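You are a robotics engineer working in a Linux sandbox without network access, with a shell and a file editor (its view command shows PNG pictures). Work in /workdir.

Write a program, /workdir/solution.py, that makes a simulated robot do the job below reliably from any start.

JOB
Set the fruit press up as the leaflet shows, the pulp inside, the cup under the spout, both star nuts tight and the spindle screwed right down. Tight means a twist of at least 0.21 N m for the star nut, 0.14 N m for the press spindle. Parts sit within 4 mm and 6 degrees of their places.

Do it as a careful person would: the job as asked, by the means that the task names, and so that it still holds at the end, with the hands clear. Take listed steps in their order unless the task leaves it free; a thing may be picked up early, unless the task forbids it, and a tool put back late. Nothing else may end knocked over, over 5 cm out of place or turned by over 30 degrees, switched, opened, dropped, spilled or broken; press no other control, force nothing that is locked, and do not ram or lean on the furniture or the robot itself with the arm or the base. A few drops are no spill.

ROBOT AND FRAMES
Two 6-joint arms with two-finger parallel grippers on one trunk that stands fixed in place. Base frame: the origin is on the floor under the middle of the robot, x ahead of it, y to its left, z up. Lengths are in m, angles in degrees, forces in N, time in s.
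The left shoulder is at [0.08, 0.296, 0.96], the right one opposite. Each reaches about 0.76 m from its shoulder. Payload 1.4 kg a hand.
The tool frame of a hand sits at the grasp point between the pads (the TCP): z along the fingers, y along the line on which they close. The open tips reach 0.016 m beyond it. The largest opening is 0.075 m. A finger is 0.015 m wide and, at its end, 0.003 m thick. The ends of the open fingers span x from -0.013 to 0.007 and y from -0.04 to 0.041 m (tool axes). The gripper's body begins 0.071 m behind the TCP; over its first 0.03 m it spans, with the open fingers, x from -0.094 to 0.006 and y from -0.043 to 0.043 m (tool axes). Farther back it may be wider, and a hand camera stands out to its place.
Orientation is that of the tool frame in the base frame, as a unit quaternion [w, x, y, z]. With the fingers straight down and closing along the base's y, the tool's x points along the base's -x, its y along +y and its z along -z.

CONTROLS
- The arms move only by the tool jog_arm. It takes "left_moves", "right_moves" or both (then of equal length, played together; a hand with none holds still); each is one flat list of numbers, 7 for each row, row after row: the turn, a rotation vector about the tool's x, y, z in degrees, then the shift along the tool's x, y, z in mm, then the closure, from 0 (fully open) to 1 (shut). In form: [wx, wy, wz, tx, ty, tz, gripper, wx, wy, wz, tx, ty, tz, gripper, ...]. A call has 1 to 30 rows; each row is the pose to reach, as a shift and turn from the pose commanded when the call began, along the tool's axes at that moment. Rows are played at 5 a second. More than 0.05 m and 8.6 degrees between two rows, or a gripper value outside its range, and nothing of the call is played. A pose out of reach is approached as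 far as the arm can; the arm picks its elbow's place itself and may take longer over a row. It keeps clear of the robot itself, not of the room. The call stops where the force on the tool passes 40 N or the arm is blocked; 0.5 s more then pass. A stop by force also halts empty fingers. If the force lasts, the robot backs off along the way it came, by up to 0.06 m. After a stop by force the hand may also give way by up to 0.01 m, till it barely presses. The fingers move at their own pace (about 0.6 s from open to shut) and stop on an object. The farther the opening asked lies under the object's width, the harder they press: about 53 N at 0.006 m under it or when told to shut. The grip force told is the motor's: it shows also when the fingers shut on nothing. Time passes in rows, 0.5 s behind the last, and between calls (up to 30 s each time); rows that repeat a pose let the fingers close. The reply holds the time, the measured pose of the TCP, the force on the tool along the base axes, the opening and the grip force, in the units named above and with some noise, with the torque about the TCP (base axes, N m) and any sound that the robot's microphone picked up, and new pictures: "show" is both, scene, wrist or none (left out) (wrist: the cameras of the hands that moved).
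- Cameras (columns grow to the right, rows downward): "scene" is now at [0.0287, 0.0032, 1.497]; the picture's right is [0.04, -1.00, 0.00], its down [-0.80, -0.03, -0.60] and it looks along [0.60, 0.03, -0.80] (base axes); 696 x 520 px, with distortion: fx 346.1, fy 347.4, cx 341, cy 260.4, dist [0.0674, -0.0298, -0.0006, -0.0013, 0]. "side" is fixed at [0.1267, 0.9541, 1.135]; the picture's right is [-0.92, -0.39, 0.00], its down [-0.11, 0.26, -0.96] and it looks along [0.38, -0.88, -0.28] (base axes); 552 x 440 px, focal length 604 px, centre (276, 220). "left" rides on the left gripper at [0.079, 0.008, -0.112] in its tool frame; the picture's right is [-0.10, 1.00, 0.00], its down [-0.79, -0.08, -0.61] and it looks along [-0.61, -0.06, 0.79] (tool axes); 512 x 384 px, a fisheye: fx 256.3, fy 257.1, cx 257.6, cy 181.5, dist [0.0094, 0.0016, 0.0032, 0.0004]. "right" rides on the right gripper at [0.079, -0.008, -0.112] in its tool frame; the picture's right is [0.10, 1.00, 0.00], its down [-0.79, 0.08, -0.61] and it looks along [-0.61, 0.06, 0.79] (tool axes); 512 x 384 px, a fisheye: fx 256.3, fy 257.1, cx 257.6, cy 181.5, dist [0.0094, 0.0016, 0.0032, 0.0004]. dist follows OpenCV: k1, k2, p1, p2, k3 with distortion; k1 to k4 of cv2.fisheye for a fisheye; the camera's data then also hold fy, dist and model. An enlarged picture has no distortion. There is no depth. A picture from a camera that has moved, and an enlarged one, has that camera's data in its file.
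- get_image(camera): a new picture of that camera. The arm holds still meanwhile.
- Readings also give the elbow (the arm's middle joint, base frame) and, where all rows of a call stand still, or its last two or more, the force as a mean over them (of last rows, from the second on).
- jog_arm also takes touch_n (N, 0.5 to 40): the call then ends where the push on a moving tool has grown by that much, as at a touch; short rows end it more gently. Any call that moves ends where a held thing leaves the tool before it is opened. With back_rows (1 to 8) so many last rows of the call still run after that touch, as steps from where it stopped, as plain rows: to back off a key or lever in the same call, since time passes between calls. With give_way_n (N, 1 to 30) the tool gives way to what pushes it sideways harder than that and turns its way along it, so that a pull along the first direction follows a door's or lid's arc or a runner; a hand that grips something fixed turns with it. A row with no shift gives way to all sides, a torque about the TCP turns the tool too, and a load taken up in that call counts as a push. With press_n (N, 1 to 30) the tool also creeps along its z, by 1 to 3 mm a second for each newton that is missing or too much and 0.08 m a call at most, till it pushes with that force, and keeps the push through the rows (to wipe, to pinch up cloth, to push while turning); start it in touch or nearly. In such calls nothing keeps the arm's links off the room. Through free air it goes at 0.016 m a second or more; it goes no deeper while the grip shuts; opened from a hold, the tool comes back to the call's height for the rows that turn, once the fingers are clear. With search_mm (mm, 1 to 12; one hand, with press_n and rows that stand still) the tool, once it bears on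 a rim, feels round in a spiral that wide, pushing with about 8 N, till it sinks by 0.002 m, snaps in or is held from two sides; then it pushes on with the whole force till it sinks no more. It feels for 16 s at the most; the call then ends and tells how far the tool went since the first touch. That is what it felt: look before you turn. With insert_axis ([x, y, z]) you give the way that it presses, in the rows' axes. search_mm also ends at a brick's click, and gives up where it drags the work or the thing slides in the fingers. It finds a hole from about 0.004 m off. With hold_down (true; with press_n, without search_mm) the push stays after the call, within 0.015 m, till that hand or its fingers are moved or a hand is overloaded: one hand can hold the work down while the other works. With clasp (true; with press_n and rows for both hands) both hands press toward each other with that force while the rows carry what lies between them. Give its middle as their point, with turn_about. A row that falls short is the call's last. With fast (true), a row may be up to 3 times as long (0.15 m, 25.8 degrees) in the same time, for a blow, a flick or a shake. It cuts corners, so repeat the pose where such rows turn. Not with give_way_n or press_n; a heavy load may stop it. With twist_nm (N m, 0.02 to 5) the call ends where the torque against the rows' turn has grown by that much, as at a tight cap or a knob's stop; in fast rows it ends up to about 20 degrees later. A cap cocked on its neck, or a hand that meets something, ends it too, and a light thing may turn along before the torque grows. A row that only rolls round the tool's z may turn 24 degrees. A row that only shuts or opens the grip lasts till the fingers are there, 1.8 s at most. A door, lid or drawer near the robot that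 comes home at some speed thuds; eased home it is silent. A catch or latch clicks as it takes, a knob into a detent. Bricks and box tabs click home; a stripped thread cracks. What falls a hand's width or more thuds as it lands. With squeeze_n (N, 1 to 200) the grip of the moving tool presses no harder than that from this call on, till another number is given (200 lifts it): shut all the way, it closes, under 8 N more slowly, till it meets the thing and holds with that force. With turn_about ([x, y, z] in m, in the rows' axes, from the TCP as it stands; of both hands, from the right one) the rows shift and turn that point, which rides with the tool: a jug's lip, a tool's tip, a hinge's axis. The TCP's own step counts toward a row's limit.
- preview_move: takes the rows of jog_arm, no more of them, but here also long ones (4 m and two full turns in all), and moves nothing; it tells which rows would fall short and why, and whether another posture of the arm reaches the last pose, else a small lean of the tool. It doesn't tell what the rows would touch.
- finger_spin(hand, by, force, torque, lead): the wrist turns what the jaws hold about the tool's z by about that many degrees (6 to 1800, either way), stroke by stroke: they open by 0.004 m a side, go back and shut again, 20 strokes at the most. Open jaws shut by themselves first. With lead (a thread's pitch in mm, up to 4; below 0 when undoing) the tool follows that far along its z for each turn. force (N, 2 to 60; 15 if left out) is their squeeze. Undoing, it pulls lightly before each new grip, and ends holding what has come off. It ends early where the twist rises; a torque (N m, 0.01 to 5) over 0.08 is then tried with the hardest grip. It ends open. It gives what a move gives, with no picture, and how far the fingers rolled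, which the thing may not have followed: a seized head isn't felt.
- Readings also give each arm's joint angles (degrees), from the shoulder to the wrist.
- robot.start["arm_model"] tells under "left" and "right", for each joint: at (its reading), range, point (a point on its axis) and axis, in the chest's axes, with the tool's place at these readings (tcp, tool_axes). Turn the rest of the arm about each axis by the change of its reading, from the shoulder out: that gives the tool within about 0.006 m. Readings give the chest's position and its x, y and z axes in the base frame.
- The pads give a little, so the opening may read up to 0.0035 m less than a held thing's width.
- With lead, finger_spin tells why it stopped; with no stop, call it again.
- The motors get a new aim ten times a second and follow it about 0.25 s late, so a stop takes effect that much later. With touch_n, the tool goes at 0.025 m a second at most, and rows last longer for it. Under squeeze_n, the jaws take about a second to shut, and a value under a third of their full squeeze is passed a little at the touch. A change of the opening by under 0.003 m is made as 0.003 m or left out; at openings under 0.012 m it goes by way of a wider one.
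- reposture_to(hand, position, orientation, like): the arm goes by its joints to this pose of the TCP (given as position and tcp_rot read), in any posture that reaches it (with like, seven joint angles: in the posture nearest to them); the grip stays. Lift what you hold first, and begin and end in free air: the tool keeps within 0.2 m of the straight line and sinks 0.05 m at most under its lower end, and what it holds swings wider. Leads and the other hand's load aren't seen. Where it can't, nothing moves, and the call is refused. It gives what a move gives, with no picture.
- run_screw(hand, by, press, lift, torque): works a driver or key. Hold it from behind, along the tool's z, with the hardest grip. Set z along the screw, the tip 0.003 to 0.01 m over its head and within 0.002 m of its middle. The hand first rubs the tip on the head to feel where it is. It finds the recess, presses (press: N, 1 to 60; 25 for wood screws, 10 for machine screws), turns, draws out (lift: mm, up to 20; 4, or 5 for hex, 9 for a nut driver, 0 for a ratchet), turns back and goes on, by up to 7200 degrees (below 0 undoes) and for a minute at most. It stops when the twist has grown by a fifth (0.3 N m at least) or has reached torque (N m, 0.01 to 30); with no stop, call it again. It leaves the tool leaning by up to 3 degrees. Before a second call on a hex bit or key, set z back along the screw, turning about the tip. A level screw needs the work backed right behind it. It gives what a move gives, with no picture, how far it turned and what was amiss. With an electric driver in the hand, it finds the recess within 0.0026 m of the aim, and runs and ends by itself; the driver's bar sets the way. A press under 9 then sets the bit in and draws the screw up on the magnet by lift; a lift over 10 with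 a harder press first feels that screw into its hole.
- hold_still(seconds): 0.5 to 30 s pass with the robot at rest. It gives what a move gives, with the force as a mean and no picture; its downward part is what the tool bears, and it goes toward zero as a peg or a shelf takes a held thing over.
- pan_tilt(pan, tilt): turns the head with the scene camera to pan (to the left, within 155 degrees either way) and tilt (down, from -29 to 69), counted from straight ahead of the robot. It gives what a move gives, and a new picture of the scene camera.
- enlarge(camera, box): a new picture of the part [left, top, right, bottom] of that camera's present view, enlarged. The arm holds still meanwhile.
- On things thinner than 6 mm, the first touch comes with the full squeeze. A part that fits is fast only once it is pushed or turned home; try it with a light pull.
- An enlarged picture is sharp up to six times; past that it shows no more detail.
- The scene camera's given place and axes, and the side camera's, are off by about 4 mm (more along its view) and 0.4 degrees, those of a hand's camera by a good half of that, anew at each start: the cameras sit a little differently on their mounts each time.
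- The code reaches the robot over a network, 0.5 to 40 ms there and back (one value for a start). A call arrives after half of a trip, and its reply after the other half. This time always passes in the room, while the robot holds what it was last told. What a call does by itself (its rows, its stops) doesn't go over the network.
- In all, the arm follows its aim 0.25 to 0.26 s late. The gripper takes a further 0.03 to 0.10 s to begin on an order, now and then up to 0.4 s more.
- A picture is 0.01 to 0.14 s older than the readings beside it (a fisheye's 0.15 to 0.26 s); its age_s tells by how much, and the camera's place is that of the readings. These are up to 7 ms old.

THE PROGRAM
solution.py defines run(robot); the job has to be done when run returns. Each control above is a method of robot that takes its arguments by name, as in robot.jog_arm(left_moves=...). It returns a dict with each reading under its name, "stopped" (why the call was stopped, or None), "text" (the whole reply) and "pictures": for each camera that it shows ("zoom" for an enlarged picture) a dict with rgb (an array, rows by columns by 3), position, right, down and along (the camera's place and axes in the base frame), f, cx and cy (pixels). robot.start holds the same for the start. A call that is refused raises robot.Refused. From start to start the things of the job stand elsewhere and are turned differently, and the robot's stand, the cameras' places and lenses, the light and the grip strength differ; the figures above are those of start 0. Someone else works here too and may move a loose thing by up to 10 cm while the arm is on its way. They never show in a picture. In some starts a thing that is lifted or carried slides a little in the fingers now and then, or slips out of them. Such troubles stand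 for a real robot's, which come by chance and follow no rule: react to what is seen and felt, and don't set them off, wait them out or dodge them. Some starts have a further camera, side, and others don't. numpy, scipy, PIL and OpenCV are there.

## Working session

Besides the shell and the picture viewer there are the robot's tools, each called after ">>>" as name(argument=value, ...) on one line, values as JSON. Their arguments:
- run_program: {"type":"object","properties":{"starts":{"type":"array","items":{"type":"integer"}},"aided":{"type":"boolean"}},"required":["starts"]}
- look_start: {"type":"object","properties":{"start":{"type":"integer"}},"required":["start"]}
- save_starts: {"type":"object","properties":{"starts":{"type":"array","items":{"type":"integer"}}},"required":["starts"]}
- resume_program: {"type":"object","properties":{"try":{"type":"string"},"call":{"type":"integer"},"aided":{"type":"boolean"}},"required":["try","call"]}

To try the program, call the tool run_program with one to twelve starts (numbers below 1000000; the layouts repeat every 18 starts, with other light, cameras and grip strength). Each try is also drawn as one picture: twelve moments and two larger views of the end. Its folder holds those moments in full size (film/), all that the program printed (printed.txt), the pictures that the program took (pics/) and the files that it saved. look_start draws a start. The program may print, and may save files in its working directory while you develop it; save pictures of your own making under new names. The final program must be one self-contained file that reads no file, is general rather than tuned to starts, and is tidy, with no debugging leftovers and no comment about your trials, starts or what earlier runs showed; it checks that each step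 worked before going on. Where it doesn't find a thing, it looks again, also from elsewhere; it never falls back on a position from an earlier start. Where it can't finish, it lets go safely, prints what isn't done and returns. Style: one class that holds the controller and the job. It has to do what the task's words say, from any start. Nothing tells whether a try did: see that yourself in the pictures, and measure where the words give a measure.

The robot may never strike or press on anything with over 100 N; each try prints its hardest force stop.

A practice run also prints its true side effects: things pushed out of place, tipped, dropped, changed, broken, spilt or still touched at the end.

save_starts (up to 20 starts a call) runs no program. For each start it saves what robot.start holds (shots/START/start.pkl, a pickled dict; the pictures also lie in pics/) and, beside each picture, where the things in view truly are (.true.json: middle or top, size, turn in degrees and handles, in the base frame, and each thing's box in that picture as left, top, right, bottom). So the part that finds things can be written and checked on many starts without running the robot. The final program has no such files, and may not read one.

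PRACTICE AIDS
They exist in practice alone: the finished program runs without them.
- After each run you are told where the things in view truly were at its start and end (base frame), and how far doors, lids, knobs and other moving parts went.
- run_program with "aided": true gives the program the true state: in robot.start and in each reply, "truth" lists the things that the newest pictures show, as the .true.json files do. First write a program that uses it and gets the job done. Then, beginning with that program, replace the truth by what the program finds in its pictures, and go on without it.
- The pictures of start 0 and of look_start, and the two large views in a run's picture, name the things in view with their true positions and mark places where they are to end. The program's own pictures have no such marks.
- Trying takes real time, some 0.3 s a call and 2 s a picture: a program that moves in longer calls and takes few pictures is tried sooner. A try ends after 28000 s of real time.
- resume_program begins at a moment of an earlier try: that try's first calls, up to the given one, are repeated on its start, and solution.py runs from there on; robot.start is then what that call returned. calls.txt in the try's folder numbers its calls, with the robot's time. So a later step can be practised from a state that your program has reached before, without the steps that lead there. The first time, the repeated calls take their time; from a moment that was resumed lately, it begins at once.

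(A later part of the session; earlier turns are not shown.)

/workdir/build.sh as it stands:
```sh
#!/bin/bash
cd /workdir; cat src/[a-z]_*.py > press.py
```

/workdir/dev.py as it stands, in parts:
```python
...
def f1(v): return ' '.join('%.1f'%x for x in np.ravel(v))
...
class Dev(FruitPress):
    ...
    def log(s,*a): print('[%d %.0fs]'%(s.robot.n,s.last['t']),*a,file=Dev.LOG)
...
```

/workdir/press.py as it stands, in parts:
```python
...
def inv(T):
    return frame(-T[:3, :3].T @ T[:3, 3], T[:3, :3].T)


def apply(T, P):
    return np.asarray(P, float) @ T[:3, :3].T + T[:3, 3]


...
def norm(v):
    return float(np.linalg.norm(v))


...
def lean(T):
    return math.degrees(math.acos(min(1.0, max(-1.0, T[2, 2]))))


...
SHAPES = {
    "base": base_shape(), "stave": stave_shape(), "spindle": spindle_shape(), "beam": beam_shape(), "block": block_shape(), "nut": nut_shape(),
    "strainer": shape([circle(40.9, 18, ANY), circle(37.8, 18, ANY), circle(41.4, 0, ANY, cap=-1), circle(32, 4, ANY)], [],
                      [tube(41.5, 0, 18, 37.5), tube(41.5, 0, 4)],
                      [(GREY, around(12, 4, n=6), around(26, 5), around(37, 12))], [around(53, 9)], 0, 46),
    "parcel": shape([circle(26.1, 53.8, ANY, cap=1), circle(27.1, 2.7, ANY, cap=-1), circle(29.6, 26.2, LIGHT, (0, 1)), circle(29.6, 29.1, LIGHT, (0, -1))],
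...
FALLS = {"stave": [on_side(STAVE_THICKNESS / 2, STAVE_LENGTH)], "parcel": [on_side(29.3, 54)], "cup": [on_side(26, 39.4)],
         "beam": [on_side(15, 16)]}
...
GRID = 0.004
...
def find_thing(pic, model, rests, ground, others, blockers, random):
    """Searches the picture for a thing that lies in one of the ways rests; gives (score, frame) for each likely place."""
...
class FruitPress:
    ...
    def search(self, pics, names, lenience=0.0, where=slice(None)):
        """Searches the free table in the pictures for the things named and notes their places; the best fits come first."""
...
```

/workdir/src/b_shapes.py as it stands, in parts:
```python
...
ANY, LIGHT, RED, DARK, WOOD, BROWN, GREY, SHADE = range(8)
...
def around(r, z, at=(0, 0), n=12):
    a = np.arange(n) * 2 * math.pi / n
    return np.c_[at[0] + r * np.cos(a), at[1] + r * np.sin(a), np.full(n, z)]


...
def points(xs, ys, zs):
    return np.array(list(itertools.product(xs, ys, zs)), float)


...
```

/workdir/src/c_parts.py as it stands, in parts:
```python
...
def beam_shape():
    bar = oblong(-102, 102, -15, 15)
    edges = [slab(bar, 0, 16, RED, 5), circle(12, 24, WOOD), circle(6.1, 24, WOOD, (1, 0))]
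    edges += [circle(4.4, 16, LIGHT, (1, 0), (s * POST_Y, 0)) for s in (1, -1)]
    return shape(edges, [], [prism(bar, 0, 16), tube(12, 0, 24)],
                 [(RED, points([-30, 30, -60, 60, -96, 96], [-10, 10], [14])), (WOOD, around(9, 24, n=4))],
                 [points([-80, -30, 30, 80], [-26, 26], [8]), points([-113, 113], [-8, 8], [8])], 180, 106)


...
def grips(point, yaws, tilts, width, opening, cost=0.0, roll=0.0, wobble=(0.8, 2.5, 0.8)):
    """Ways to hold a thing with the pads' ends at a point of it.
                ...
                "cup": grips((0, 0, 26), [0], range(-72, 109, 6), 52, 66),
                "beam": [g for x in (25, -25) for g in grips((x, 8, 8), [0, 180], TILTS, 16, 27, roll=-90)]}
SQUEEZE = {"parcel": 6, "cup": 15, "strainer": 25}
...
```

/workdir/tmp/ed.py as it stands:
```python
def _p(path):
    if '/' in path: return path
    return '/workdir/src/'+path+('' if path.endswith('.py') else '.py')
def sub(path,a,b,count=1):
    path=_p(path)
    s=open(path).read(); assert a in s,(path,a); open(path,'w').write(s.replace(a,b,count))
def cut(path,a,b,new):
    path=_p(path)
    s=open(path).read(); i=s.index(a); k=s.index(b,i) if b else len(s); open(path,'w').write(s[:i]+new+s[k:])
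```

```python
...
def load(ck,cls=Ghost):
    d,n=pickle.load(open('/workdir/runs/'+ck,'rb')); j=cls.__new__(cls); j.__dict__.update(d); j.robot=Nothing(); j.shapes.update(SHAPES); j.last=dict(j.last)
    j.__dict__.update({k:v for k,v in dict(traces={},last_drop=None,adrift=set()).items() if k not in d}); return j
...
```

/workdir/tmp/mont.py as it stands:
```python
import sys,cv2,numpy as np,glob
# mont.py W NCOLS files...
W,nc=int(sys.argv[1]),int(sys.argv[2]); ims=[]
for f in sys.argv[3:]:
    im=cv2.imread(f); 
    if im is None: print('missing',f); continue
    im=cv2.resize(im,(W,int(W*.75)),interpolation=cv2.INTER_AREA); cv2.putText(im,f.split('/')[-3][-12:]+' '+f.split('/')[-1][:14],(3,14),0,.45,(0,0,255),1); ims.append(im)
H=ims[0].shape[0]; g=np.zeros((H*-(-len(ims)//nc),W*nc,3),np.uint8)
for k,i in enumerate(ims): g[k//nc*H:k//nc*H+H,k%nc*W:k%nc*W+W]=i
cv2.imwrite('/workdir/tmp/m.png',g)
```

```bash
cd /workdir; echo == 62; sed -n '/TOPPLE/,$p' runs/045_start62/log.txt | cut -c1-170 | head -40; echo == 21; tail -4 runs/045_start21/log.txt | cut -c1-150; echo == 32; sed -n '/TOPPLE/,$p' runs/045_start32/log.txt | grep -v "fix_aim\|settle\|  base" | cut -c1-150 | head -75
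```

```text
== 62
[67 146s] TOPPLE right tilt 24 w 24 drop 0 via (0, 0, 44.0) effort 2.8
[70 157s]   fix_aim set()
[72 158s]   measure beam 0.94/0.91 1.3 -1.5 0.3 -0.0 0.0 0.0
[72 158s]   looked TRUTH beam 1.5 -3.5 -0.2 tilt 0 est 0.0 yaw -0.9 off -0.9 -2.3 -0.4
[73 161s]   glide -0.7 -1.1 -35.5 err 1.5 0.3 -0.2 0.2 -0.6 0.0 F 0.0 0.9 2.9 
[74 162s]   glide -1.5 -0.3 -7.8 err 0.5 -0.3 0.0 -0.1 -0.1 -0.0 F -3.7 0.9 2.5 
[75 163s]   close 1 gap 23.4 37.8
[79 174s]   fix_aim set()
[81 175s]   measure beam 0.32/0.34 -0.5 0.3 -1.3 -0.3 0.7 0.2
[81 175s]   measure beam 0.69/0.67 -5.8 2.4 -11.4 11.2 31.5 0.5
[81 175s]   held 0.6 0.4 0.7 0.4 1.5 0.3 TRUTH beam 8.5 1.3 1.2 tilt 37 est 41.1 yaw -1.0 off -0.9 -2.3 -0.4
[82 175s]   !! stopped in row 16 (right hand): the force on the tool passed its limit at 46 N (the readings are from after the stop); the commanded pose is now the measur
[83 179s]   fix_aim set()
[84 179s]   !! stopped in row 6 (right hand): the force on the tool passed its limit at 45 N (the readings are from after the stop); the commanded pose is now the measure
[85 182s]   fix_aim set()
[86 182s]   !! stopped in row 6 (right hand): the force on the tool passed its limit at 43 N (the readings are from after the stop); the commanded pose is now the measure
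[87 184s]   fix_aim set()
[87 184s] FAILED Traceback (most recent call last):
  File "solution.py", line 14, in run
    j.take('beam',*best); j.put_down(); j.forget('beam'); j.draw_back()
                          ~~~~~~~~~~^^
  File "/workdir/press.py", line 1902, in put_down
    self.lower(stop, plan)
    ~~~~~~~~~~^^^^^^^^^^^^
  File "/workdir/press.py", line 1827, in lower
    self.go(h, start())
    ~~~~~~~^^^^^^^^^^^^
  File "/workdir/press.py", line 1281, in go
    self.travel(h, goal, rest)
    ~~~~~~~~~~~^^^^^^^^^^^^^^^
  File "/workdir/press.py", line 1276, in travel
    raise RuntimeError("the arm is blocked")
RuntimeError: the arm is blocked

== 21
    j.log('TOPPLE',say(best[0]))
                       ~~~~^^^
TypeError: 'NoneType' object is not subscriptable

== 32
[69 145s] TOPPLE right tilt 24 w 24 drop 0 via (0, 0, 44.0) effort 2.8
[73 154s]   measure beam 0.95/0.92 -3.3 -1.1 -0.6 -0.1 0.0 0.2
[73 154s]   looked TRUTH beam -7.1 1.6 -1.1 tilt 0 est 0.0 yaw -0.4 off 0.9 5.4 -0.3
[74 156s]   glide -2.8 -0.4 -35.6 err 1.7 -0.3 0.9 0.0 -0.1 -0.0 F 0.5 1.3 3.1 
[75 157s]   glide -1.7 0.3 -8.9 err 1.3 -0.0 0.8 -0.1 -0.2 -0.1 F -0.8 0.0 3.4 
[76 159s]   close 1 gap 23.2 38.7
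[81 165s]   measure beam 0.86/0.82 0.4 0.4 0.6 0.2 0.6 0.2
[81 165s]   held 0.6 0.4 0.6 0.3 1.6 0.3 TRUTH beam -6.2 2.5 1.0 tilt 1 est 1.2 yaw -0.4 off 0.9 5.4 -0.3
[85 173s]   measure beam 0.64/0.63 0.0 -0.1 0.1 -0.0 0.1 0.1
[85 173s]   measure beam 0.76/0.73 -0.6 -0.2 -1.0 -2.2 4.9 0.1
[85 173s]   held 0.7 0.3 0.6 0.3 1.9 0.3 TRUTH beam -6.3 1.0 -0.1 tilt 75 est 69.8 yaw 0.0 off 0.9 5.4 -0.3
[86 177s]   glide 2.9 -0.2 -55.5 err -2.2 -0.6 -2.0 0.1 0.6 -0.2 F 1.0 -0.4 2.2 
[88 179s]   rest 2 -0.0 0.1 -0.1 0.1 0.2 -0.0 q -37.2 42.0 114.8 -14.5 46.7 -46.6
[89 179s]   measure beam 0.73/0.59 -0.1 -0.0 -0.1 -0.2 0.1 -0.1
[89 179s]   measure beam 0.74/0.59 -0.2 -0.1 -0.1 -0.4 0.3 -0.0
[89 179s]   held 0.6 0.3 0.5 0.3 1.3 0.3 TRUTH beam -7.0 1.0 -0.0 tilt 80 est 75.4 yaw 0.1 off 0.9 5.4 -0.3
[96 192s] CHECKPOINT toppled cpu 25
[99 194s]   measure beam 0.24/0.24 -1.8 -1.3 -0.1 -0.0 -0.0 -0.3
[99 194s]   measure beam 0.24/0.24 -1.8 -1.3 -0.0 0.0 -0.0 -0.3
[99 194s]   measure beam 0.27/0.27 -22.0 -2.1 -0.2 0.0 -0.0 -0.3
[99 194s]   sight scene beam False
[100 194s]   measure beam 0.00/0.00 0.0 0.0 0.0 0.0 0.0 0.0
[100 194s]   measure beam 0.00/0.00 0.0 0.0 0.0 0.0 0.0 0.0
[100 194s]   measure beam 0.00/0.00 0.0 0.0 0.0 0.0 0.0 0.0
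[100 194s]   sight scene beam False
[110 208s]   measure beam 0.27/0.27 -9.3 -4.8 -0.2 0.0 -0.1 -0.4
[110 208s]   measure beam 0.28/0.28 -7.4 -9.1 0.0 -0.0 -0.0 -0.4
[110 208s]   measure beam 0.30/0.30 -21.4 -10.5 -0.1 -0.0 -0.0 -0.4
[110 208s]   sight right beam False
[110 208s]   measure beam 0.84/0.84 0.0 0.0 -0.4 -0.0 0.0 -0.0
[110 208s]   sight right beam True
[110 208s] inspect beam 508.5 -482.3 True 504.6 -501.8 754.3
[110 208s] FOUND beam 504.6 -501.8 754.3 lean 90
[110 208s] CHOOSE beam -> spot right tilt 90 w 16 drop 0 via (0, 0, 44.0) effort 0.7 at 504.6 -501.8
[114 214s]   measure beam 0.84/0.84 -0.7 -0.3 -0.9 -0.0 -0.0 0.1
[114 214s]   looked TRUTH beam 15.7 2.2 -1.8 tilt 90 est 90.0 yaw -0.2 off 1.0 5.4 -0.3
[115 216s]   glide -0.3 -1.0 -23.4 err -0.1 -0.1 -0.1 0.1 0.1 -0.3 F 0.8 0.7 3.7 
[116 218s]   glide 0.1 0.1 -16.9 err -1.0 0.9 6.6 0.0 0.2 0.0 F -2.2 0.6 7.1 
[117 220s]   glide 1.0 -0.9 37.4 err -0.9 0.5 -0.5 0.2 0.4 -0.0 F -0.7 0.6 -4.2 
[119 222s]   measure beam 0.84/0.84 -0.5 -0.2 -0.1 0.0 0.0 -0.1
[119 222s]   looked TRUTH beam 15.7 1.6 -1.9 tilt 90 est 90.0 yaw -0.3 off 1.0 5.4 -0.3
[120 224s]   glide 0.2 -0.7 -26.9 err -0.8 0.2 -0.9 0.0 0.3 -0.2 F -0.3 0.5 3.5 
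[121 226s]   glide 0.8 -0.2 -16.1 err 0.3 0.7 7.1 0.2 -0.1 0.1 F 0.1 -0.2 6.4 
[122 228s]   glide -0.3 -0.7 36.9 err 0.6 -0.5 1.2 -0.3 -0.4 0.0 F 1.6 -0.5 -3.4 
[124 229s]   measure beam 0.84/0.84 -0.5 -0.2 -0.1 0.0 0.0 -0.1
[124 229s]   looked TRUTH beam 15.7 1.1 -2.0 tilt 90 est 90.0 yaw -0.4 off 1.0 5.4 -0.3
[125 231s]   glide -1.2 0.3 -28.5 err 0.8 0.6 0.2 0.1 -0.5 0.1 F 0.4 0.3 3.3 
[126 233s]   glide -0.8 -0.6 -17.2 err -0.7 0.4 6.7 -0.1 -0.1 0.1 F -4.9 1.8 6.4 
[130 239s]   close 1 gap 15.7 37.0
[135 246s]   measure beam 0.83/0.67 0.6 0.0 -0.5 -0.7 -0.3 -1.2
[135 246s]   measure beam 0.87/0.69 1.5 0.7 -1.8 -0.2 -0.1 -0.8
[135 246s]   held 1.6 0.4 1.6 0.8 1.5 0.3 TRUTH beam 14.7 -6.7 5.4 tilt 121 est 58.1 yaw -1.3 off 1.0 5.4 -0.3
[139 250s]   measure beam 0.83/0.67 0.4 0.2 -0.2 -0.1 -0.0 -0.1
[139 250s]   measure beam 0.84/0.68 1.0 0.5 -0.7 -0.1 -0.1 -0.1
[139 250s]   held 1.6 0.4 1.5 0.8 1.4 0.3 TRUTH beam 12.3 -8.4 7.2 tilt 134 est 45.7 yaw -1.1 off 1.0 5.4 -0.3
[140 254s]   glide 0.4 0.6 -53.7 err 1.3 0.2 0.3 0.2 -0.5 0.3 F 0.1 1.7 3.1 
[142 255s]   measure beam 0.84/0.68 0.3 0.2 -0.2 0.1 0.1 0.2
[142 255s]   measure beam 0.86/0.69 0.7 0.6 -0.6 0.3 0.2 0.6
[142 255s]   held 1.6 0.4 1.5 0.8 1.3 0.3 TRUTH beam 11.9 -8.3 4.8 tilt 135 est 44.5 yaw -1.3 off 1.0 5.4 -0.3
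[147 262s] CHOOSE beam -> seat right tilt 42 w 30 drop 0 via (0, 0, 44) effort 1.3 at 539.5 -474.6
[151 269s]   measure beam 0.02/0.06 3.7 5.1 -0.5 -0.0 0.0 -0.0
PRINT Trying again: the beam is not where it was. 
[159 278s]   measure beam 0.01/0.01 -0.5 -0.3 -0.0 0.0 -0.0 0.0
[159 278s]   measure beam 0.07/0.07 1.8 13.0 -0.4 -0.0 -0.0 -4.3
[159 278s]   measure beam 0.27/0.27 16.4 22.8 0.1 -0.0 -0.0 1.8
[159 278s]   sight scene beam False
[160 278s]   measure beam 0.00/0.00 0.0 0.0 0.0 0.0 0.0 0.0
[160 278s]   measure beam 0.00/0.00 0.0 0.0 0.0 0.0 0.0 0.0
[160 278s]   measure beam 0.08/0.09 29.0 33.8 0.0 -0.0 0.0 -7.9
[160 278s]   sight scene beam False
[161 278s]   measure beam 0.00/0.00 0.0 0.0 0.0 0.0 0.0 0.0
[161 278s]   measure beam 0.05/0.05 15.2 10.0 0.3 0.0 0.0 -5.3
[161 278s]   measure beam 0.28/0.28 34.4 23.7 0.2 -0.0 -0.0 6.9
[161 278s]   sight scene beam False
[171 293s]   measure beam 0.00/0.04 0.3 0.2 0.0 -0.0 0.0 -0.0
```

```bash
cd /workdir; sed -n '/CHECKPOINT toppled/,$p' runs/045_start52/log.txt | grep -v "fix_aim\|  base" | cut -c1-150 | head -70; python tmp/mont.py 500 3 runs/045_start62/film/1[01]*.png runs/045_start32/film/0[579]*.png runs/045_start32/film/11*.png
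```

```text
[94 183s] CHECKPOINT toppled cpu 27
[97 184s]   measure beam 0.23/0.23 6.2 -2.5 1.3 -0.0 0.0 0.3
[97 184s]   measure beam 0.24/0.24 5.9 -5.4 0.4 0.0 0.0 0.3
[97 184s]   measure beam 0.28/0.28 -18.5 3.2 -0.1 -0.0 -0.0 0.3
[97 184s]   sight scene beam False
[98 184s]   measure beam 0.00/0.00 0.0 0.0 0.0 -0.0 0.0 0.0
[98 184s]   measure beam 0.00/0.00 0.0 0.0 0.0 -0.0 0.0 0.0
[98 184s]   measure beam 0.08/0.08 -45.9 -11.3 -0.1 -0.0 -0.0 2.4
[98 184s]   sight scene beam False
[108 200s]   rest 2 -0.0 0.2 -0.3 -0.0 0.0 -0.0 q -15.9 39.2 68.4 73.9 -3.8 -78.8
[109 200s]   measure beam 0.07/0.13 -5.4 2.1 -0.1 -0.0 -0.0 -2.0
[109 200s]   measure beam 0.29/0.30 -13.4 8.7 0.2 0.0 -0.0 0.5
[109 200s]   measure beam 0.29/0.30 -13.4 8.9 0.1 0.0 -0.0 0.5
[109 200s]   sight right beam False
[109 200s]   measure beam 0.88/0.88 0.1 0.3 0.1 -0.0 0.0 0.0
[109 200s]   sight right beam True
[109 200s] inspect beam 470.1 -453.2 True 479.7 -460.5 752.2
[109 200s] FOUND beam 479.7 -460.5 752.2 lean 90
[109 200s] CHOOSE beam -> spot right tilt 90 w 16 drop 0 via (0, 0, 44.0) effort 0.7 at 479.7 -460.5
[114 211s]   rest 2 0.0 -0.1 0.3 -0.3 -0.0 0.2 q -33.0 47.8 76.8 57.2 7.8 82.7
[115 211s]   measure beam 0.81/0.77 -0.4 1.0 0.1 0.0 -0.0 -0.4
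[115 211s]   looked TRUTH beam 4.1 1.9 -0.3 tilt 90 est 89.9 yaw -0.5 off -2.8 -1.4 2.5
[116 213s]   glide -1.0 -0.2 -22.8 err -1.3 1.1 -0.6 -0.1 -0.1 0.3 F 0.6 0.7 3.4 
[117 215s]   glide 1.3 -1.1 -16.5 err -0.1 0.3 -2.3 -0.0 0.2 -0.2 F -1.5 1.5 2.7 
[118 217s]   settle True 1 -0.2 0.3 -2.3 -0.0 0.2 -0.2 -> 0.5 1.3 0.0 1.3 -0.7 0.2
[119 218s]   close 1 gap 15.9 36.6
[124 228s]   measure beam 0.83/0.65 -0.0 0.1 0.1 0.5 0.6 -0.2
[124 228s]   measure beam 0.83/0.66 -0.5 0.1 -0.7 0.8 1.4 -0.4
[124 228s]   held 1.5 0.3 1.0 0.8 1.4 0.3 TRUTH beam 5.6 0.1 0.3 tilt 77 est 76.4 yaw -0.0 off -2.8 -1.4 2.5
[128 234s]   measure beam 0.79/0.64 -0.3 0.2 -0.4 0.0 0.0 0.0
[128 234s]   measure beam 0.80/0.64 -0.3 0.6 -0.0 0.3 -0.4 0.4
[128 234s]   held 1.5 0.3 0.9 0.7 1.2 0.2 TRUTH beam 3.5 0.7 0.9 tilt 46 est 45.8 yaw -1.0 off -2.8 -1.4 2.5
[129 238s]   glide 3.3 -0.7 -52.7 err -0.8 0.5 0.2 -0.0 0.4 0.1 F -6.5 -1.0 2.3 
[131 240s]   rest 2 0.0 0.1 0.0 -0.2 -0.1 -0.1 q -5.1 47.0 107.0 -6.1 -31.7 -53.2
[132 240s]   measure beam 0.82/0.65 -0.2 -0.0 0.1 -0.1 0.2 -0.1
[132 240s]   measure beam 0.82/0.65 -0.4 -0.0 0.4 -0.4 0.4 -0.3
[132 240s]   held 1.5 0.3 0.8 0.7 1.1 0.2 TRUTH beam 4.2 0.6 0.9 tilt 45 est 45.1 yaw -1.1 off -2.8 -1.4 2.5
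[135 245s]   settle False 3 -0.8 0.4 3.9 -0.3 0.5 0.0 -> -1.4 -2.7 3.5 0.1 0.4 -0.2
[137 248s] CHOOSE beam -> seat right tilt 54 w 24 drop 0 via (0, 0, 44) effort 2.8 at 492.6 -472.7
[141 255s]   measure beam 0.80/0.80 2.5 -8.4 0.8 0.1 -0.0 -0.6
[141 255s]   looked TRUTH beam 4.4 -3.6 0.3 tilt 0 est 0.1 yaw 0.3 off -2.8 -1.4 2.5
[142 258s]   glide 2.6 -6.8 -36.9 err 2.0 -1.0 0.8 -0.5 -0.5 0.3 F -3.8 3.8 4.2 
[143 259s]   settle True 1 2.1 -1.0 0.9 -0.5 -0.5 0.3 -> 0.7 0.0 -0.5 0.0 -0.1 -0.2
[144 261s]   glide -0.7 -0.1 -7.5 err 3.3 -1.0 2.2 -0.4 -1.0 0.1 F -3.9 4.6 5.2 
[147 265s]   settle True 3 3.4 -1.0 2.4 -0.4 -1.0 0.1 -> 3.0 -0.6 2.3 -0.5 -0.9 -0.2
[148 267s]   close 1 gap 23.4 36.0
[153 273s]   measure beam 0.79/0.78 0.1 -0.2 0.4 -0.2 -0.4 -0.2
[153 273s]   measure beam 0.81/0.80 0.1 -0.3 0.4 -0.3 -0.5 -0.2
[153 273s]   held 0.7 0.9 1.1 0.6 1.1 0.6 TRUTH beam 6.4 -0.2 2.0 tilt 3 est 2.8 yaw 0.5 off -2.8 -1.4 2.5
[157 280s]   measure beam 0.67/0.66 -0.0 -0.2 0.6 -0.2 0.2 -0.1
[157 280s]   measure beam 0.76/0.75 -0.4 -0.5 1.0 -0.1 -0.3 -0.2
[157 280s]   held 0.6 0.9 1.0 0.6 0.9 0.5 TRUTH beam 3.8 -0.4 -1.6 tilt 2 est 2.0 yaw 0.3 off -2.7 -1.0 1.8
[158 283s]   glide 4.0 -0.3 -19.1 err -3.8 -1.7 -3.6 -0.4 1.2 -0.0 F 0.3 0.5 2.8 
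[161 286s]   rest 3 0.0 0.0 0.0 -0.2 -0.2 0.1 q 20.8 20.7 96.8 9.6 10.1 -2.7
[162 286s]   measure beam 0.72/0.72 0.0 -0.0 0.1 0.3 -0.3 -0.1
[162 286s]   measure beam 0.70/0.69 -0.2 -0.2 0.3 0.4 -0.7 -0.1
[162 286s]   held 0.6 0.8 0.9 0.5 0.9 0.5 TRUTH beam 3.6 -1.5 -1.2 tilt 0 est 0.9 yaw -0.1 off -2.5 -1.1 1.5
[166 292s]   settle True 4 -3.4 -0.8 -3.7 -0.1 0.9 -0.1 -> 0.2 0.2 -0.1 -0.0 -0.3 0.3
[167 294s]   glide -0.1 -0.2 -8.9 err 3.2 0.7 3.0 0.4 -0.9 -0.2 F 0.7 -1.3 1.3 
[169 295s]   measure base 0.85/0.66 -0.0 0.0 -0.7 0.1 -0.0 -0.1
[169 295s]   measure beam 0.76/0.75 -0.3 -0.2 0.5 -0.5 -0.4 -0.1
[169 295s]   seen_inside False
[170 297s]   glide -2.8 -0.5 6.2 err -1.6 -0.7 -0.2 -0.2 0.4 0.1 F -1.0 -1.0 -7.6 
[173 300s]   rest 3 0.0 0.0 -0.3 0.5 -0.1 -0.0 q 21.1 20.7 96.4 9.6 10.1 -3.0
[174 300s]   measure beam 0.72/0.71 -0.4 -0.4 0.6 -0.3 0.2 -0.2
[174 300s]   measure beam 0.74/0.73 -0.8 -0.7 0.8 -0.2 -0.2 -0.2
[174 300s]   held 0.6 0.8 1.0 0.7 1.0 0.6 TRUTH beam 3.8 -0.8 -0.3 tilt 1 est 1.2 yaw -0.1 off -2.5 -1.1 2.0
[176 304s]   settle True 2 -2.7 -1.3 -1.8 -0.7 1.0 -0.1 -> 0.3 -0.1 0.5 -0.3 0.3 -0.3
[177 306s]   glide -0.4 -0.1 -9.6 err 2.6 1.2 0.8 -0.2 -0.9 0.4 F 0.6 1.8 2.4 
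[178 308s]   glide -2.1 -1.3 -23.7 err 2.6 1.4 0.7 0.4 -0.8 0.3 F 1.8 2.2 1.4 
```

View /workdir/tmp/m.png

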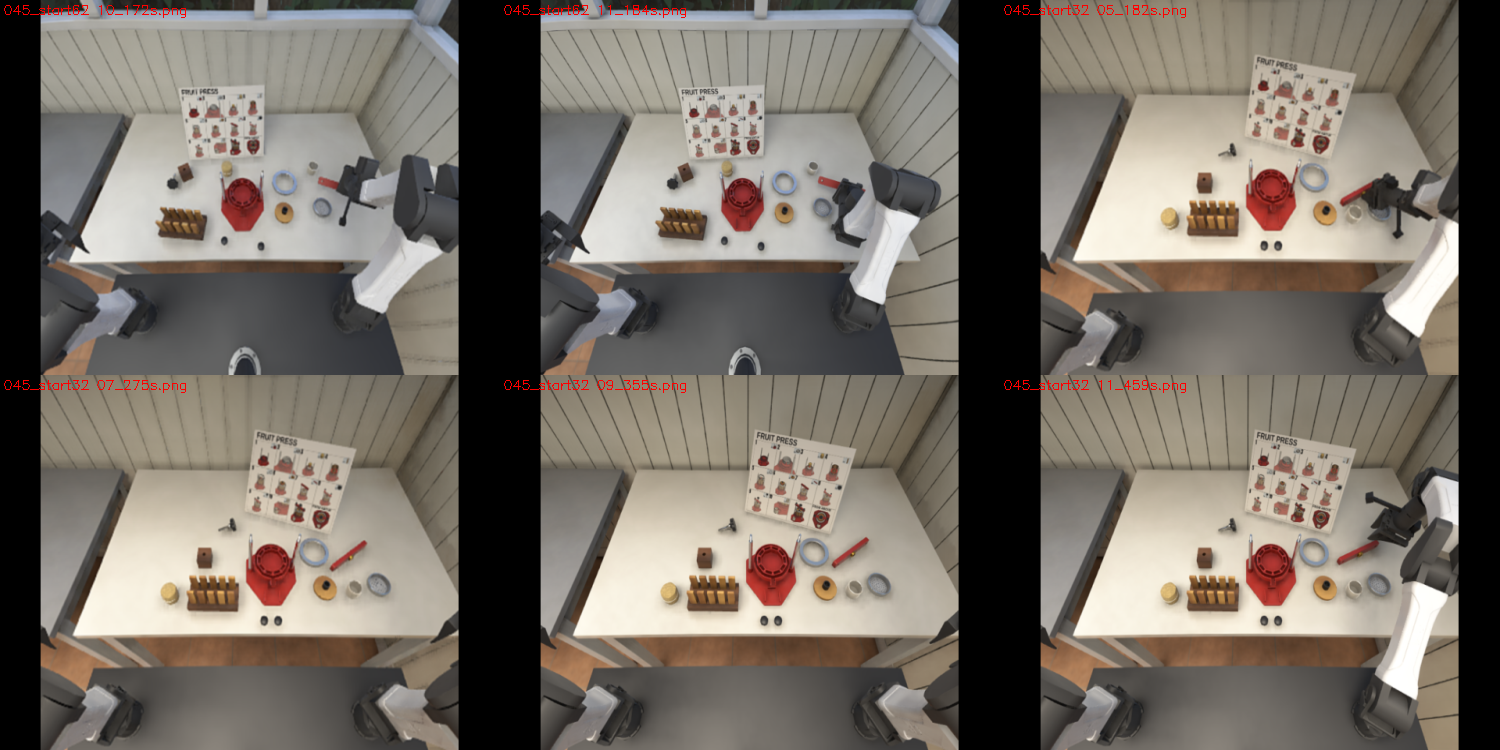

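```bash
cd /workdir; python tmp/mont.py 500 3 runs/045_start32/fit/0110.jpg runs/045_start32/fit/0114.jpg runs/045_start32/fit/0135.jpg runs/045_start52/fit/0109.jpg runs/045_start52/fit/0115.jpg runs/045_start62/fit/0081.jpg; grep '!!' runs/045_start62/log.txt | head -1 | cut -c1-600; sed -n '/^def arm_spheres/,$p' src/b_z_arm.py; sed -n '/^def hand_spheres/,/^def hand_solids/p' src/b_z_arm.py
```

```text
[82 175s]   !! stopped in row 16 (right hand): the force on the tool passed its limit at 46 N (the readings are from after the stop); the commanded pose is now the measured one []
def arm_spheres(shoulder, Q, spheres):
    """For each posture in Q the centres of the hand's spheres, the wrist's and the forearm's, and their radii."""
    T, P, axes = chain(shoulder, Q)
    links = [P[:, 4] + 0.07 * axes[:, 4], P[:, 4] + 0.035 * axes[:, 4], (P[:, 3] + P[:, 4]) / 2]
    links += [P[:, 3] + t * (P[:, 2] - P[:, 3]) for t in (0, 0.2, 0.4)]
    centres = np.einsum("qij,nj->qni", T[:, :3, :3], spheres[:, :3]) + T[:, None, :3, 3]
    return np.concatenate([centres, np.stack(links, 1)], 1), np.r_[spheres[:, 3], np.full(len(links), 0.05)]
def hand_spheres(side, opening):
    """Spheres (x, y, z, radius) in metres that cover the hand; those away from the fingertips include a margin."""
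    out = []
    for z in (16, 12, 8, 4, 0, -5, -10, -16, -23, -31, -40, -49, -58, -66):
        x0, x1, thickness = (np.interp(-z, -FINGER[:, 0], FINGER[:, k]) for k in (1, 2, 3))
        r = min(thickness / 2, 7.0)
        for x in np.linspace(x0 + r, x1 - r, math.ceil((x1 - x0) / (1.2 * r + 2))):
            out += [(x, s * (opening / 2 + y), z, r + max(0, -z - 30) / 12) for s in (1, -1) for y in {r, thickness - r}]
    out += [(x, y, -81, 16) for x in np.linspace(-83, -5, 6) for y in np.linspace(-32, 32, 5)]
    out += [(-44, 0, z, 36) for z in (-115, -140, -165)] + [(-80, 0, -112, 20)]
    out += [(x, 8 * side, -122, 11) for x in range(0, 80, 12)] + [(86, 8 * side, -121, 19)]
    return np.array(out) * MM


def hand_solids(opening):
```

View /workdir/tmp/m.png

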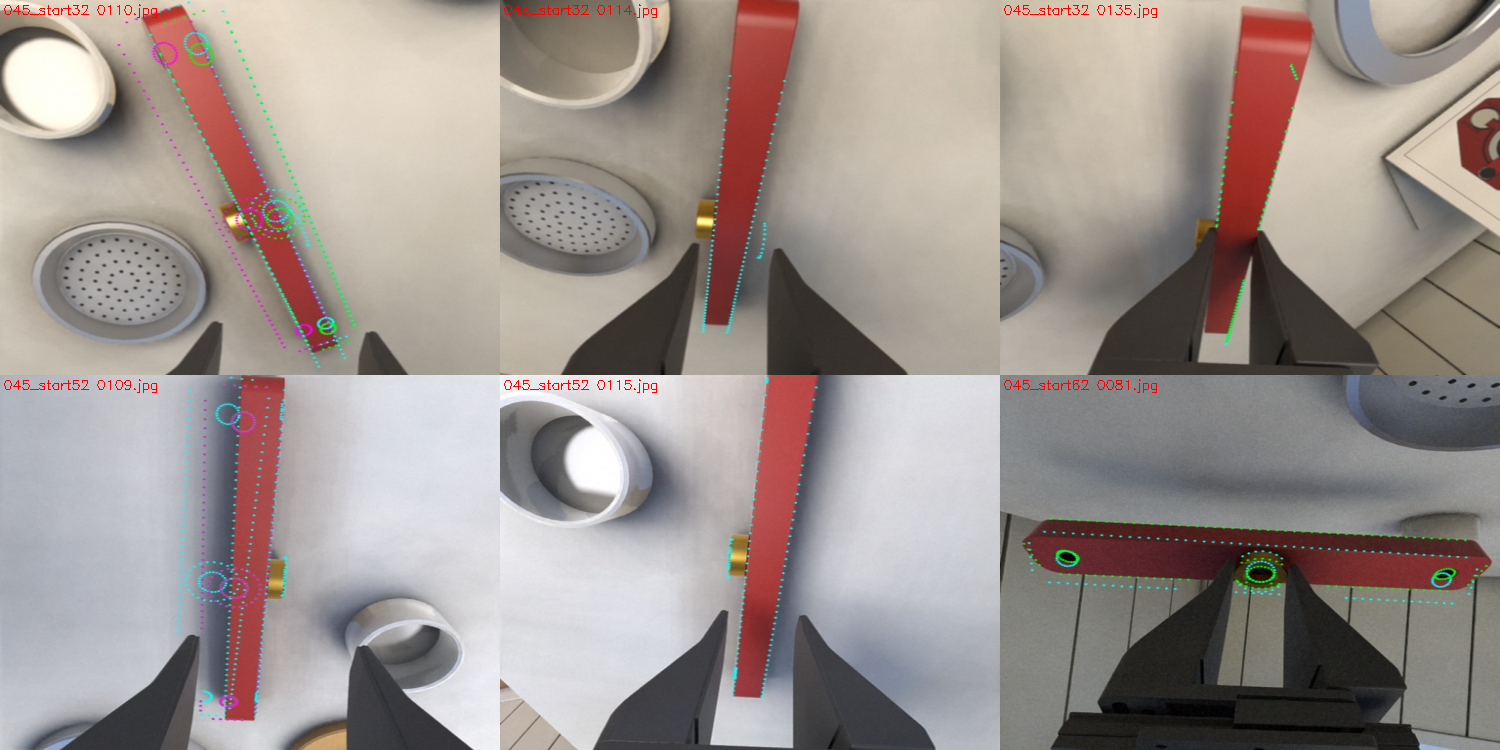

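View /workdir/runs/045_start62/film.png

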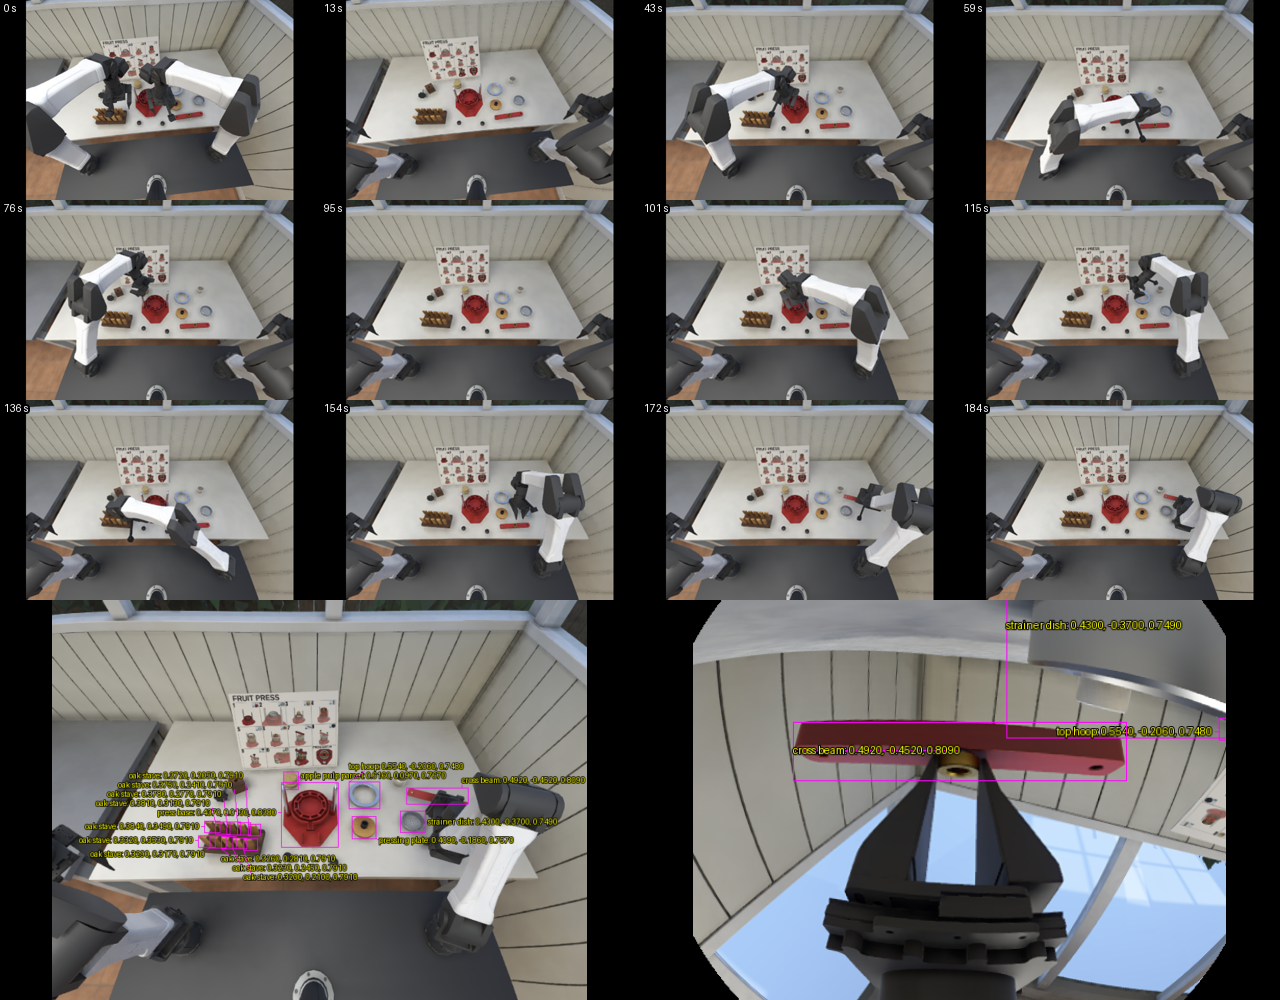

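```bash
cd /workdir; cat > tmp/turn.py <<'E'
import re,glob,collections,numpy as np
S=collections.defaultdict(list)
for f in sorted(glob.glob('runs/04[123]_*/log.txt')):
    L=open(f).read().split('\n'); tot=None; name=None; last=None
    for i,l in enumerate(L):
        m=re.search(r'CHOOSE (\w+)',l)
        if m or 'PRINT' in l:
            if tot is not None and name: S[name].append((mx,f[5:16]))
            tot=np.zeros(3); mx=0; 
            if m: name=m.group(1).rstrip('0123456789')
        m=re.search(r'measure \w+ ([\d.]+)/([\d.]+) (.*)',l)
        if m: 
            v=np.array(m.group(3).split(),float); q=float(m.group(1))+float(m.group(2))
            last=(q,v) if not (last and 'measure' in L[i-1] and q<last[0]+.2) else last
        if '  held' in l and tot is not None: tot+=last[1][3:]*[1,1,0]; mx=max(mx,np.linalg.norm(tot))
for n,v in S.items(): v.sort(reverse=True); print(n,len(v),'median %.1f'%np.median([x[0] for x in v]),[(round(a,1),b) for a,b in v[:5]])
E
python tmp/turn.py
cat > tmp/bs.py <<'E'
import sys; sys.path.insert(0,'/workdir')
from dev import *
for run,ns in (('045_start32',(99,110,114,124)),('045_start52',(97,109,115))):
    for n in ns:
        pic,tag,model,prior,T,bl=pickle.load(open(f'/workdir/runs/{run}/fit/{n:04d}_beam.pkl','rb'))
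        if n==ns[0]: c=pickle.load(open(f'/workdir/runs/{run}/fit/{ns[1]:04d}_beam.pkl','rb'))[4]; table=T[2,3]; mid=apply(c,[0,0,.008])
        g=np.array([(x,y,table) for x in np.arange(-.06,.06,GRID)+mid[0] for y in np.arange(-.06,.06,GRID)+mid[1] if np.hypot(x-mid[0],y-mid[1])<.06])
        t0=time.process_time(); r=sorted(find_thing(pic,SHAPES['beam'],[np.eye(4)]+FALLS['beam'],g,[],bl,np.random.default_rng(0)),key=lambda f:-f[0])
        seen=set(); o=[]
        for s,T in r:
            k=(round(lean(T)/90),int(np.sign(T[:3,2]@c[:3,2])) if lean(T)>45 else 0)
            if k not in seen: seen.add(k); o.append(f"{k} {s:.2f} at {f1(apply(inv(c)@T,[0,0,.008])*1e3)}")
        print(run,n,'%.1fs'%(time.process_time()-t0),' | '.join(o))
E
timeout 300 python tmp/bs.py
```

```text
strainer 36 median 1.2 [(np.float64(7.2), '042_start73'), (np.float64(6.4), '042_start36'), (np.float64(5.5), '042_start66'), (np.float64(5.0), '042_start55'), (np.float64(3.9), '041_start51')]
parcel 27 median 1.7 [(np.float64(15.5), '042_start70'), (np.float64(14.7), '042_start52'), (np.float64(3.5), '042_start36'), (np.float64(3.3), '041_start47'), (np.float64(2.9), '041_start44')]
stave 247 median 0.4 [(np.float64(6.6), '041_start41'), (np.float64(5.8), '042_start68'), (np.float64(5.2), '042_start56'), (np.float64(4.6), '041_start39'), (np.float64(4.5), '042_start61')]
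hoop 26 median 0.5 [(np.float64(5.4), '041_start51'), (np.float64(3.8), '042_start43'), (np.float64(1.2), '041_start51'), (np.float64(1.0), '041_start48'), (np.float64(0.8), '042_start73')]
plate 29 median 0.6 [(np.float64(20.5), '042_start73'), (np.float64(18.9), '042_start50'), (np.float64(10.6), '042_start66'), (np.float64(10.3), '041_start45'), (np.float64(10.2), '041_start48')]
beam 29 median 0.4 [(np.float64(8.9), '041_start51'), (np.float64(1.1), '042_start50'), (np.float64(1.1), '041_start47'), (np.float64(1.0), '042_start68'), (np.float64(0.9), '042_start36')]
nut 59 median 0.4 [(np.float64(2.3), '042_start70'), (np.float64(1.8), '042_start52'), (np.float64(1.8), '042_start55'), (np.float64(1.8), '042_start36'), (np.float64(1.6), '041_start51')]
spindle 35 median 0.5 [(np.float64(4.3), '041_start60'), (np.float64(3.5), '042_start71'), (np.float64(1.5), '041_start53'), (np.float64(1.3), '042_start52'), (np.float64(1.3), '041_start39')]
cup 26 median 0.6 [(np.float64(4.0), '041_start60'), (np.float64(3.7), '042_start36'), (np.float64(3.5), '041_start44'), (np.float64(3.1), '041_start47'), (np.float64(2.6), '041_start58')]
045_start32 99 0.8s (1, 1) 1.36 at 15.6 0.3 8.3 | (1, -1) 1.25 at 15.5 0.2 8.3 | (0, 0) 0.66 at 11.8 -6.7 5.7
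045_start32 110 0.7s (1, 1) 1.12 at 3.3 0.2 8.0 | (1, -1) 0.93 at 13.6 0.2 8.0 | (0, 0) 0.67 at 16.4 -6.7 2.6
045_start32 114 1.1s (1, -1) 1.46 at 16.9 0.2 7.2 | (1, 1) 1.15 at 40.9 0.1 7.1 | (0, 0) 0.49 at -1.7 -6.7 8.4
045_start32 124 0.8s (1, -1) 1.41 at 14.2 0.2 6.1 | (1, 1) 1.16 at 37.2 0.2 6.2 | (0, 0) 0.26 at 19.3 -6.7 -13.4
045_start52 97 1.8s (1, 1) 1.71 at -3.2 -0.2 7.8 | (1, -1) 1.61 at -2.9 -0.4 8.2 | (0, 0) 1.03 at 1.2 -7.2 4.2
045_start52 109 0.4s (1, 1) 1.55 at -1.5 -0.3 8.0 | (0, 0) 0.71 at -0.6 -7.3 14.6 | (1, -1) 0.60 at -4.8 -0.3 15.8
045_start52 115 0.8s (1, 1) 1.33 at -2.1 -0.3 8.6 | (1, -1) 1.22 at 16.7 -0.3 8.8 | (0, 0) 0.78 at 11.0 -7.3 14.3
```

```bash
cd /workdir; cat > tmp/e2.py <<'E'
from ed import *
sub('c_parts','''[(RED, points([-30, 30, -60, 60, -96, 96], [-10, 10], [14])), (WOOD, around(9, 24, n=4))],''','''[(RED, points([-30, 30, -60, 60, -96, 96], [-10, 10], [9])), (WOOD, around(9.5, 20.5, n=8))],''')
sub('c_parts','''for x in (25, -25) for g in grips((x, 8, 8)''','''for x in (30, -30) for g in grips((x, 8, 8)''')
E
cd tmp; python e2.py; cd ..; ./build.sh; timeout 300 python tmp/bs.py; sed -n '/^def colours(/,/^def colour_match/p' src/d_pictures.py; grep -n "LIKENESS" src/b_shapes.py; cat tmp/sv3.py
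```

```text
045_start32 99 1.1s (1, -1) 1.34 at 16.0 0.1 8.3 | (0, 0) 0.67 at 12.0 -6.6 5.7 | (1, 1) 0.57 at 8.1 0.2 -14.6
045_start32 110 0.9s (1, -1) 1.39 at 13.6 0.2 8.0 | (0, 0) 0.71 at 16.4 -6.7 2.7
045_start32 114 1.5s (1, -1) 1.46 at 16.9 0.2 7.2 | (0, 0) 0.80 at 17.5 -6.7 1.7
045_start32 124 1.4s (1, -1) 1.42 at 12.8 0.2 6.1 | (0, 0) 0.74 at 17.2 -6.7 0.6 | (1, 1) 0.36 at 6.4 0.3 -14.0
045_start52 97 2.4s (1, 1) 1.66 at -3.2 -0.2 7.8 | (1, -1) 1.49 at -2.9 -0.4 8.2 | (0, 0) 0.93 at 1.2 -7.2 4.2
045_start52 109 0.3s (1, 1) 1.55 at -3.6 -0.3 8.0 | (0, 0) 0.72 at -0.6 -7.3 14.6 | (1, -1) 0.44 at 10.1 -0.3 28.7
045_start52 115 1.1s (1, 1) 1.36 at -2.4 -0.3 8.6 | (1, -1) 0.39 at 9.5 -0.3 33.5
def colours(pic):
    """Each pixel's colour class, judged against the bare table around it (which is LIGHT)."""
    if "colours" not in pic:
        rgb = smoothed(pic, 0.7) + 4
        small = cv2.resize(rgb, None, fx=0.125, fy=0.125, interpolation=cv2.INTER_AREA)
        level = small.min(2)
        size = int(np.clip(0.018 * pic["f"] / (pic["frame"][2, 3] - 0.6), 11, 61)) | 1
        closed = cv2.morphologyEx(level, cv2.MORPH_CLOSE, np.ones((size, size), np.uint8))
        bare = (level > 0.6 * small.max(2)) & (level > 0.9 * closed) & (level > 0.4 * np.percentile(level, 90))
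        weight = bare.astype(np.float32)[..., None] + 1e-6
        sums = [cv2.GaussianBlur(a, (0, 0), size / 5) + 1e-3 * a.mean((0, 1)) for a in (small * weight, weight.repeat(3, 2))]
        r, g, b = cv2.split(rgb / cv2.resize(sums[0] / sums[1], rgb.shape[1::-1]))
        warm = r > 1.3 * b
        pic["colours"] = np.select([r > 1.9 * g, warm & (g > 1.32 * b), warm, np.maximum(r, b) < 0.47, (r < 0.86) | (b > 1.1 * r)],
                                   [RED, WOOD, BROWN, DARK, GREY], LIGHT).astype(np.uint8)
    return pic["colours"]


def colours_at(pic, P):
    """The colour classes at the points P; ANY outside the picture."""
    U = pixels(pic, P)
    seen = in_picture(pic, U, 1)
    U = np.where(seen[..., None], U, 0).astype(int)
    return np.where(seen, colours(pic)[U[..., 1], U[..., 0]], ANY)


def colour_match(pic, model, T, offsets=np.zeros((1, 3)), blockers=()):
9:LIKENESS = np.eye(8)
10:LIKENESS[BROWN, [WOOD, DARK]], LIKENESS[WOOD, BROWN], LIKENESS[DARK, GREY], LIKENESS[GREY, DARK] = 0.6, 0.5, 0.3, 0.3
11:LIKENESS[SHADE, [GREY, DARK, BROWN]] = 1, 0.9, 0.9
from cu1 import *
from multiprocessing import Pool
def raw(run,f):
    f=f'/workdir/runs/{run}/pics/'+f; p=json.load(open(f[:-3]+'json')); p['rgb']=cv2.imread(f)[:,:,::-1].copy(); return p
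class Rep:
    def __init__(s,run):
        s.run=run; s.fs=sorted([f for f in os.listdir(f'/workdir/runs/{run}/pics') if f.endswith('png') and not f.startswith('000')],key=lambda f:int(f.split('_')[0]))
        s.start=dict(pickle.load(open(f'/workdir/shots/{int(run[9:])%18}/start.pkl','rb'))); s.base={a:b for a,b in s.start.items() if a!='pictures'}; s.k=0; s.Refused=KeyError
    def pan_tilt(s,**kw): s.k=1; return dict(s.base,pictures={'scene':raw(s.run,s.fs[0])})
    def enlarge(s,**kw):
        s.k+=1; return dict(s.base,pictures={'zoom':raw(s.run,s.fs[min(s.k-1,7)])})
class SJ(FruitPress):
    def play(s,*a,**k): return True
def one(run):
    t0=time.process_time(); j=SJ(Rep(run)); j.survey(); o=load(run+'/ck/00.pkl').place; B=o['base']@inv(j.place['base'])
    c=lambda n,T:j.bounds(n,T).mean(0)
    d=[f"{n}:{'new' if n not in o else 'gone' if n not in j.place else '%.0f'%(norm(c(n,B@j.place[n])-c(n,o[n]))*1e3)}" for n in LOOSE if (n in o)!=(n in j.place) or n in o and norm(c(n,B@j.place[n])-c(n,o[n]))>0.008]
    near=min(distance(j.shapes['leaflet']['solids'],apply(inv(j.place['leaflet']),j.bounds(n))).min()*1e3 for n in j.place if n!='leaflet')
    return f"{run[9:]} {d or ''} sp{lean(j.place['spindle']) if 'spindle' in j.place else -1:.0f} lf{near:.0f} {time.process_time()-t0:.0f}s"
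if __name__=='__main__':
    runs=[os.path.basename(r) for pat in (sys.argv[1:] or ['031','041']) for r in sorted(glob.glob(f'/workdir/runs/{pat}*'))]
    print(' | '.join(Pool(2).map(one,runs)))
```

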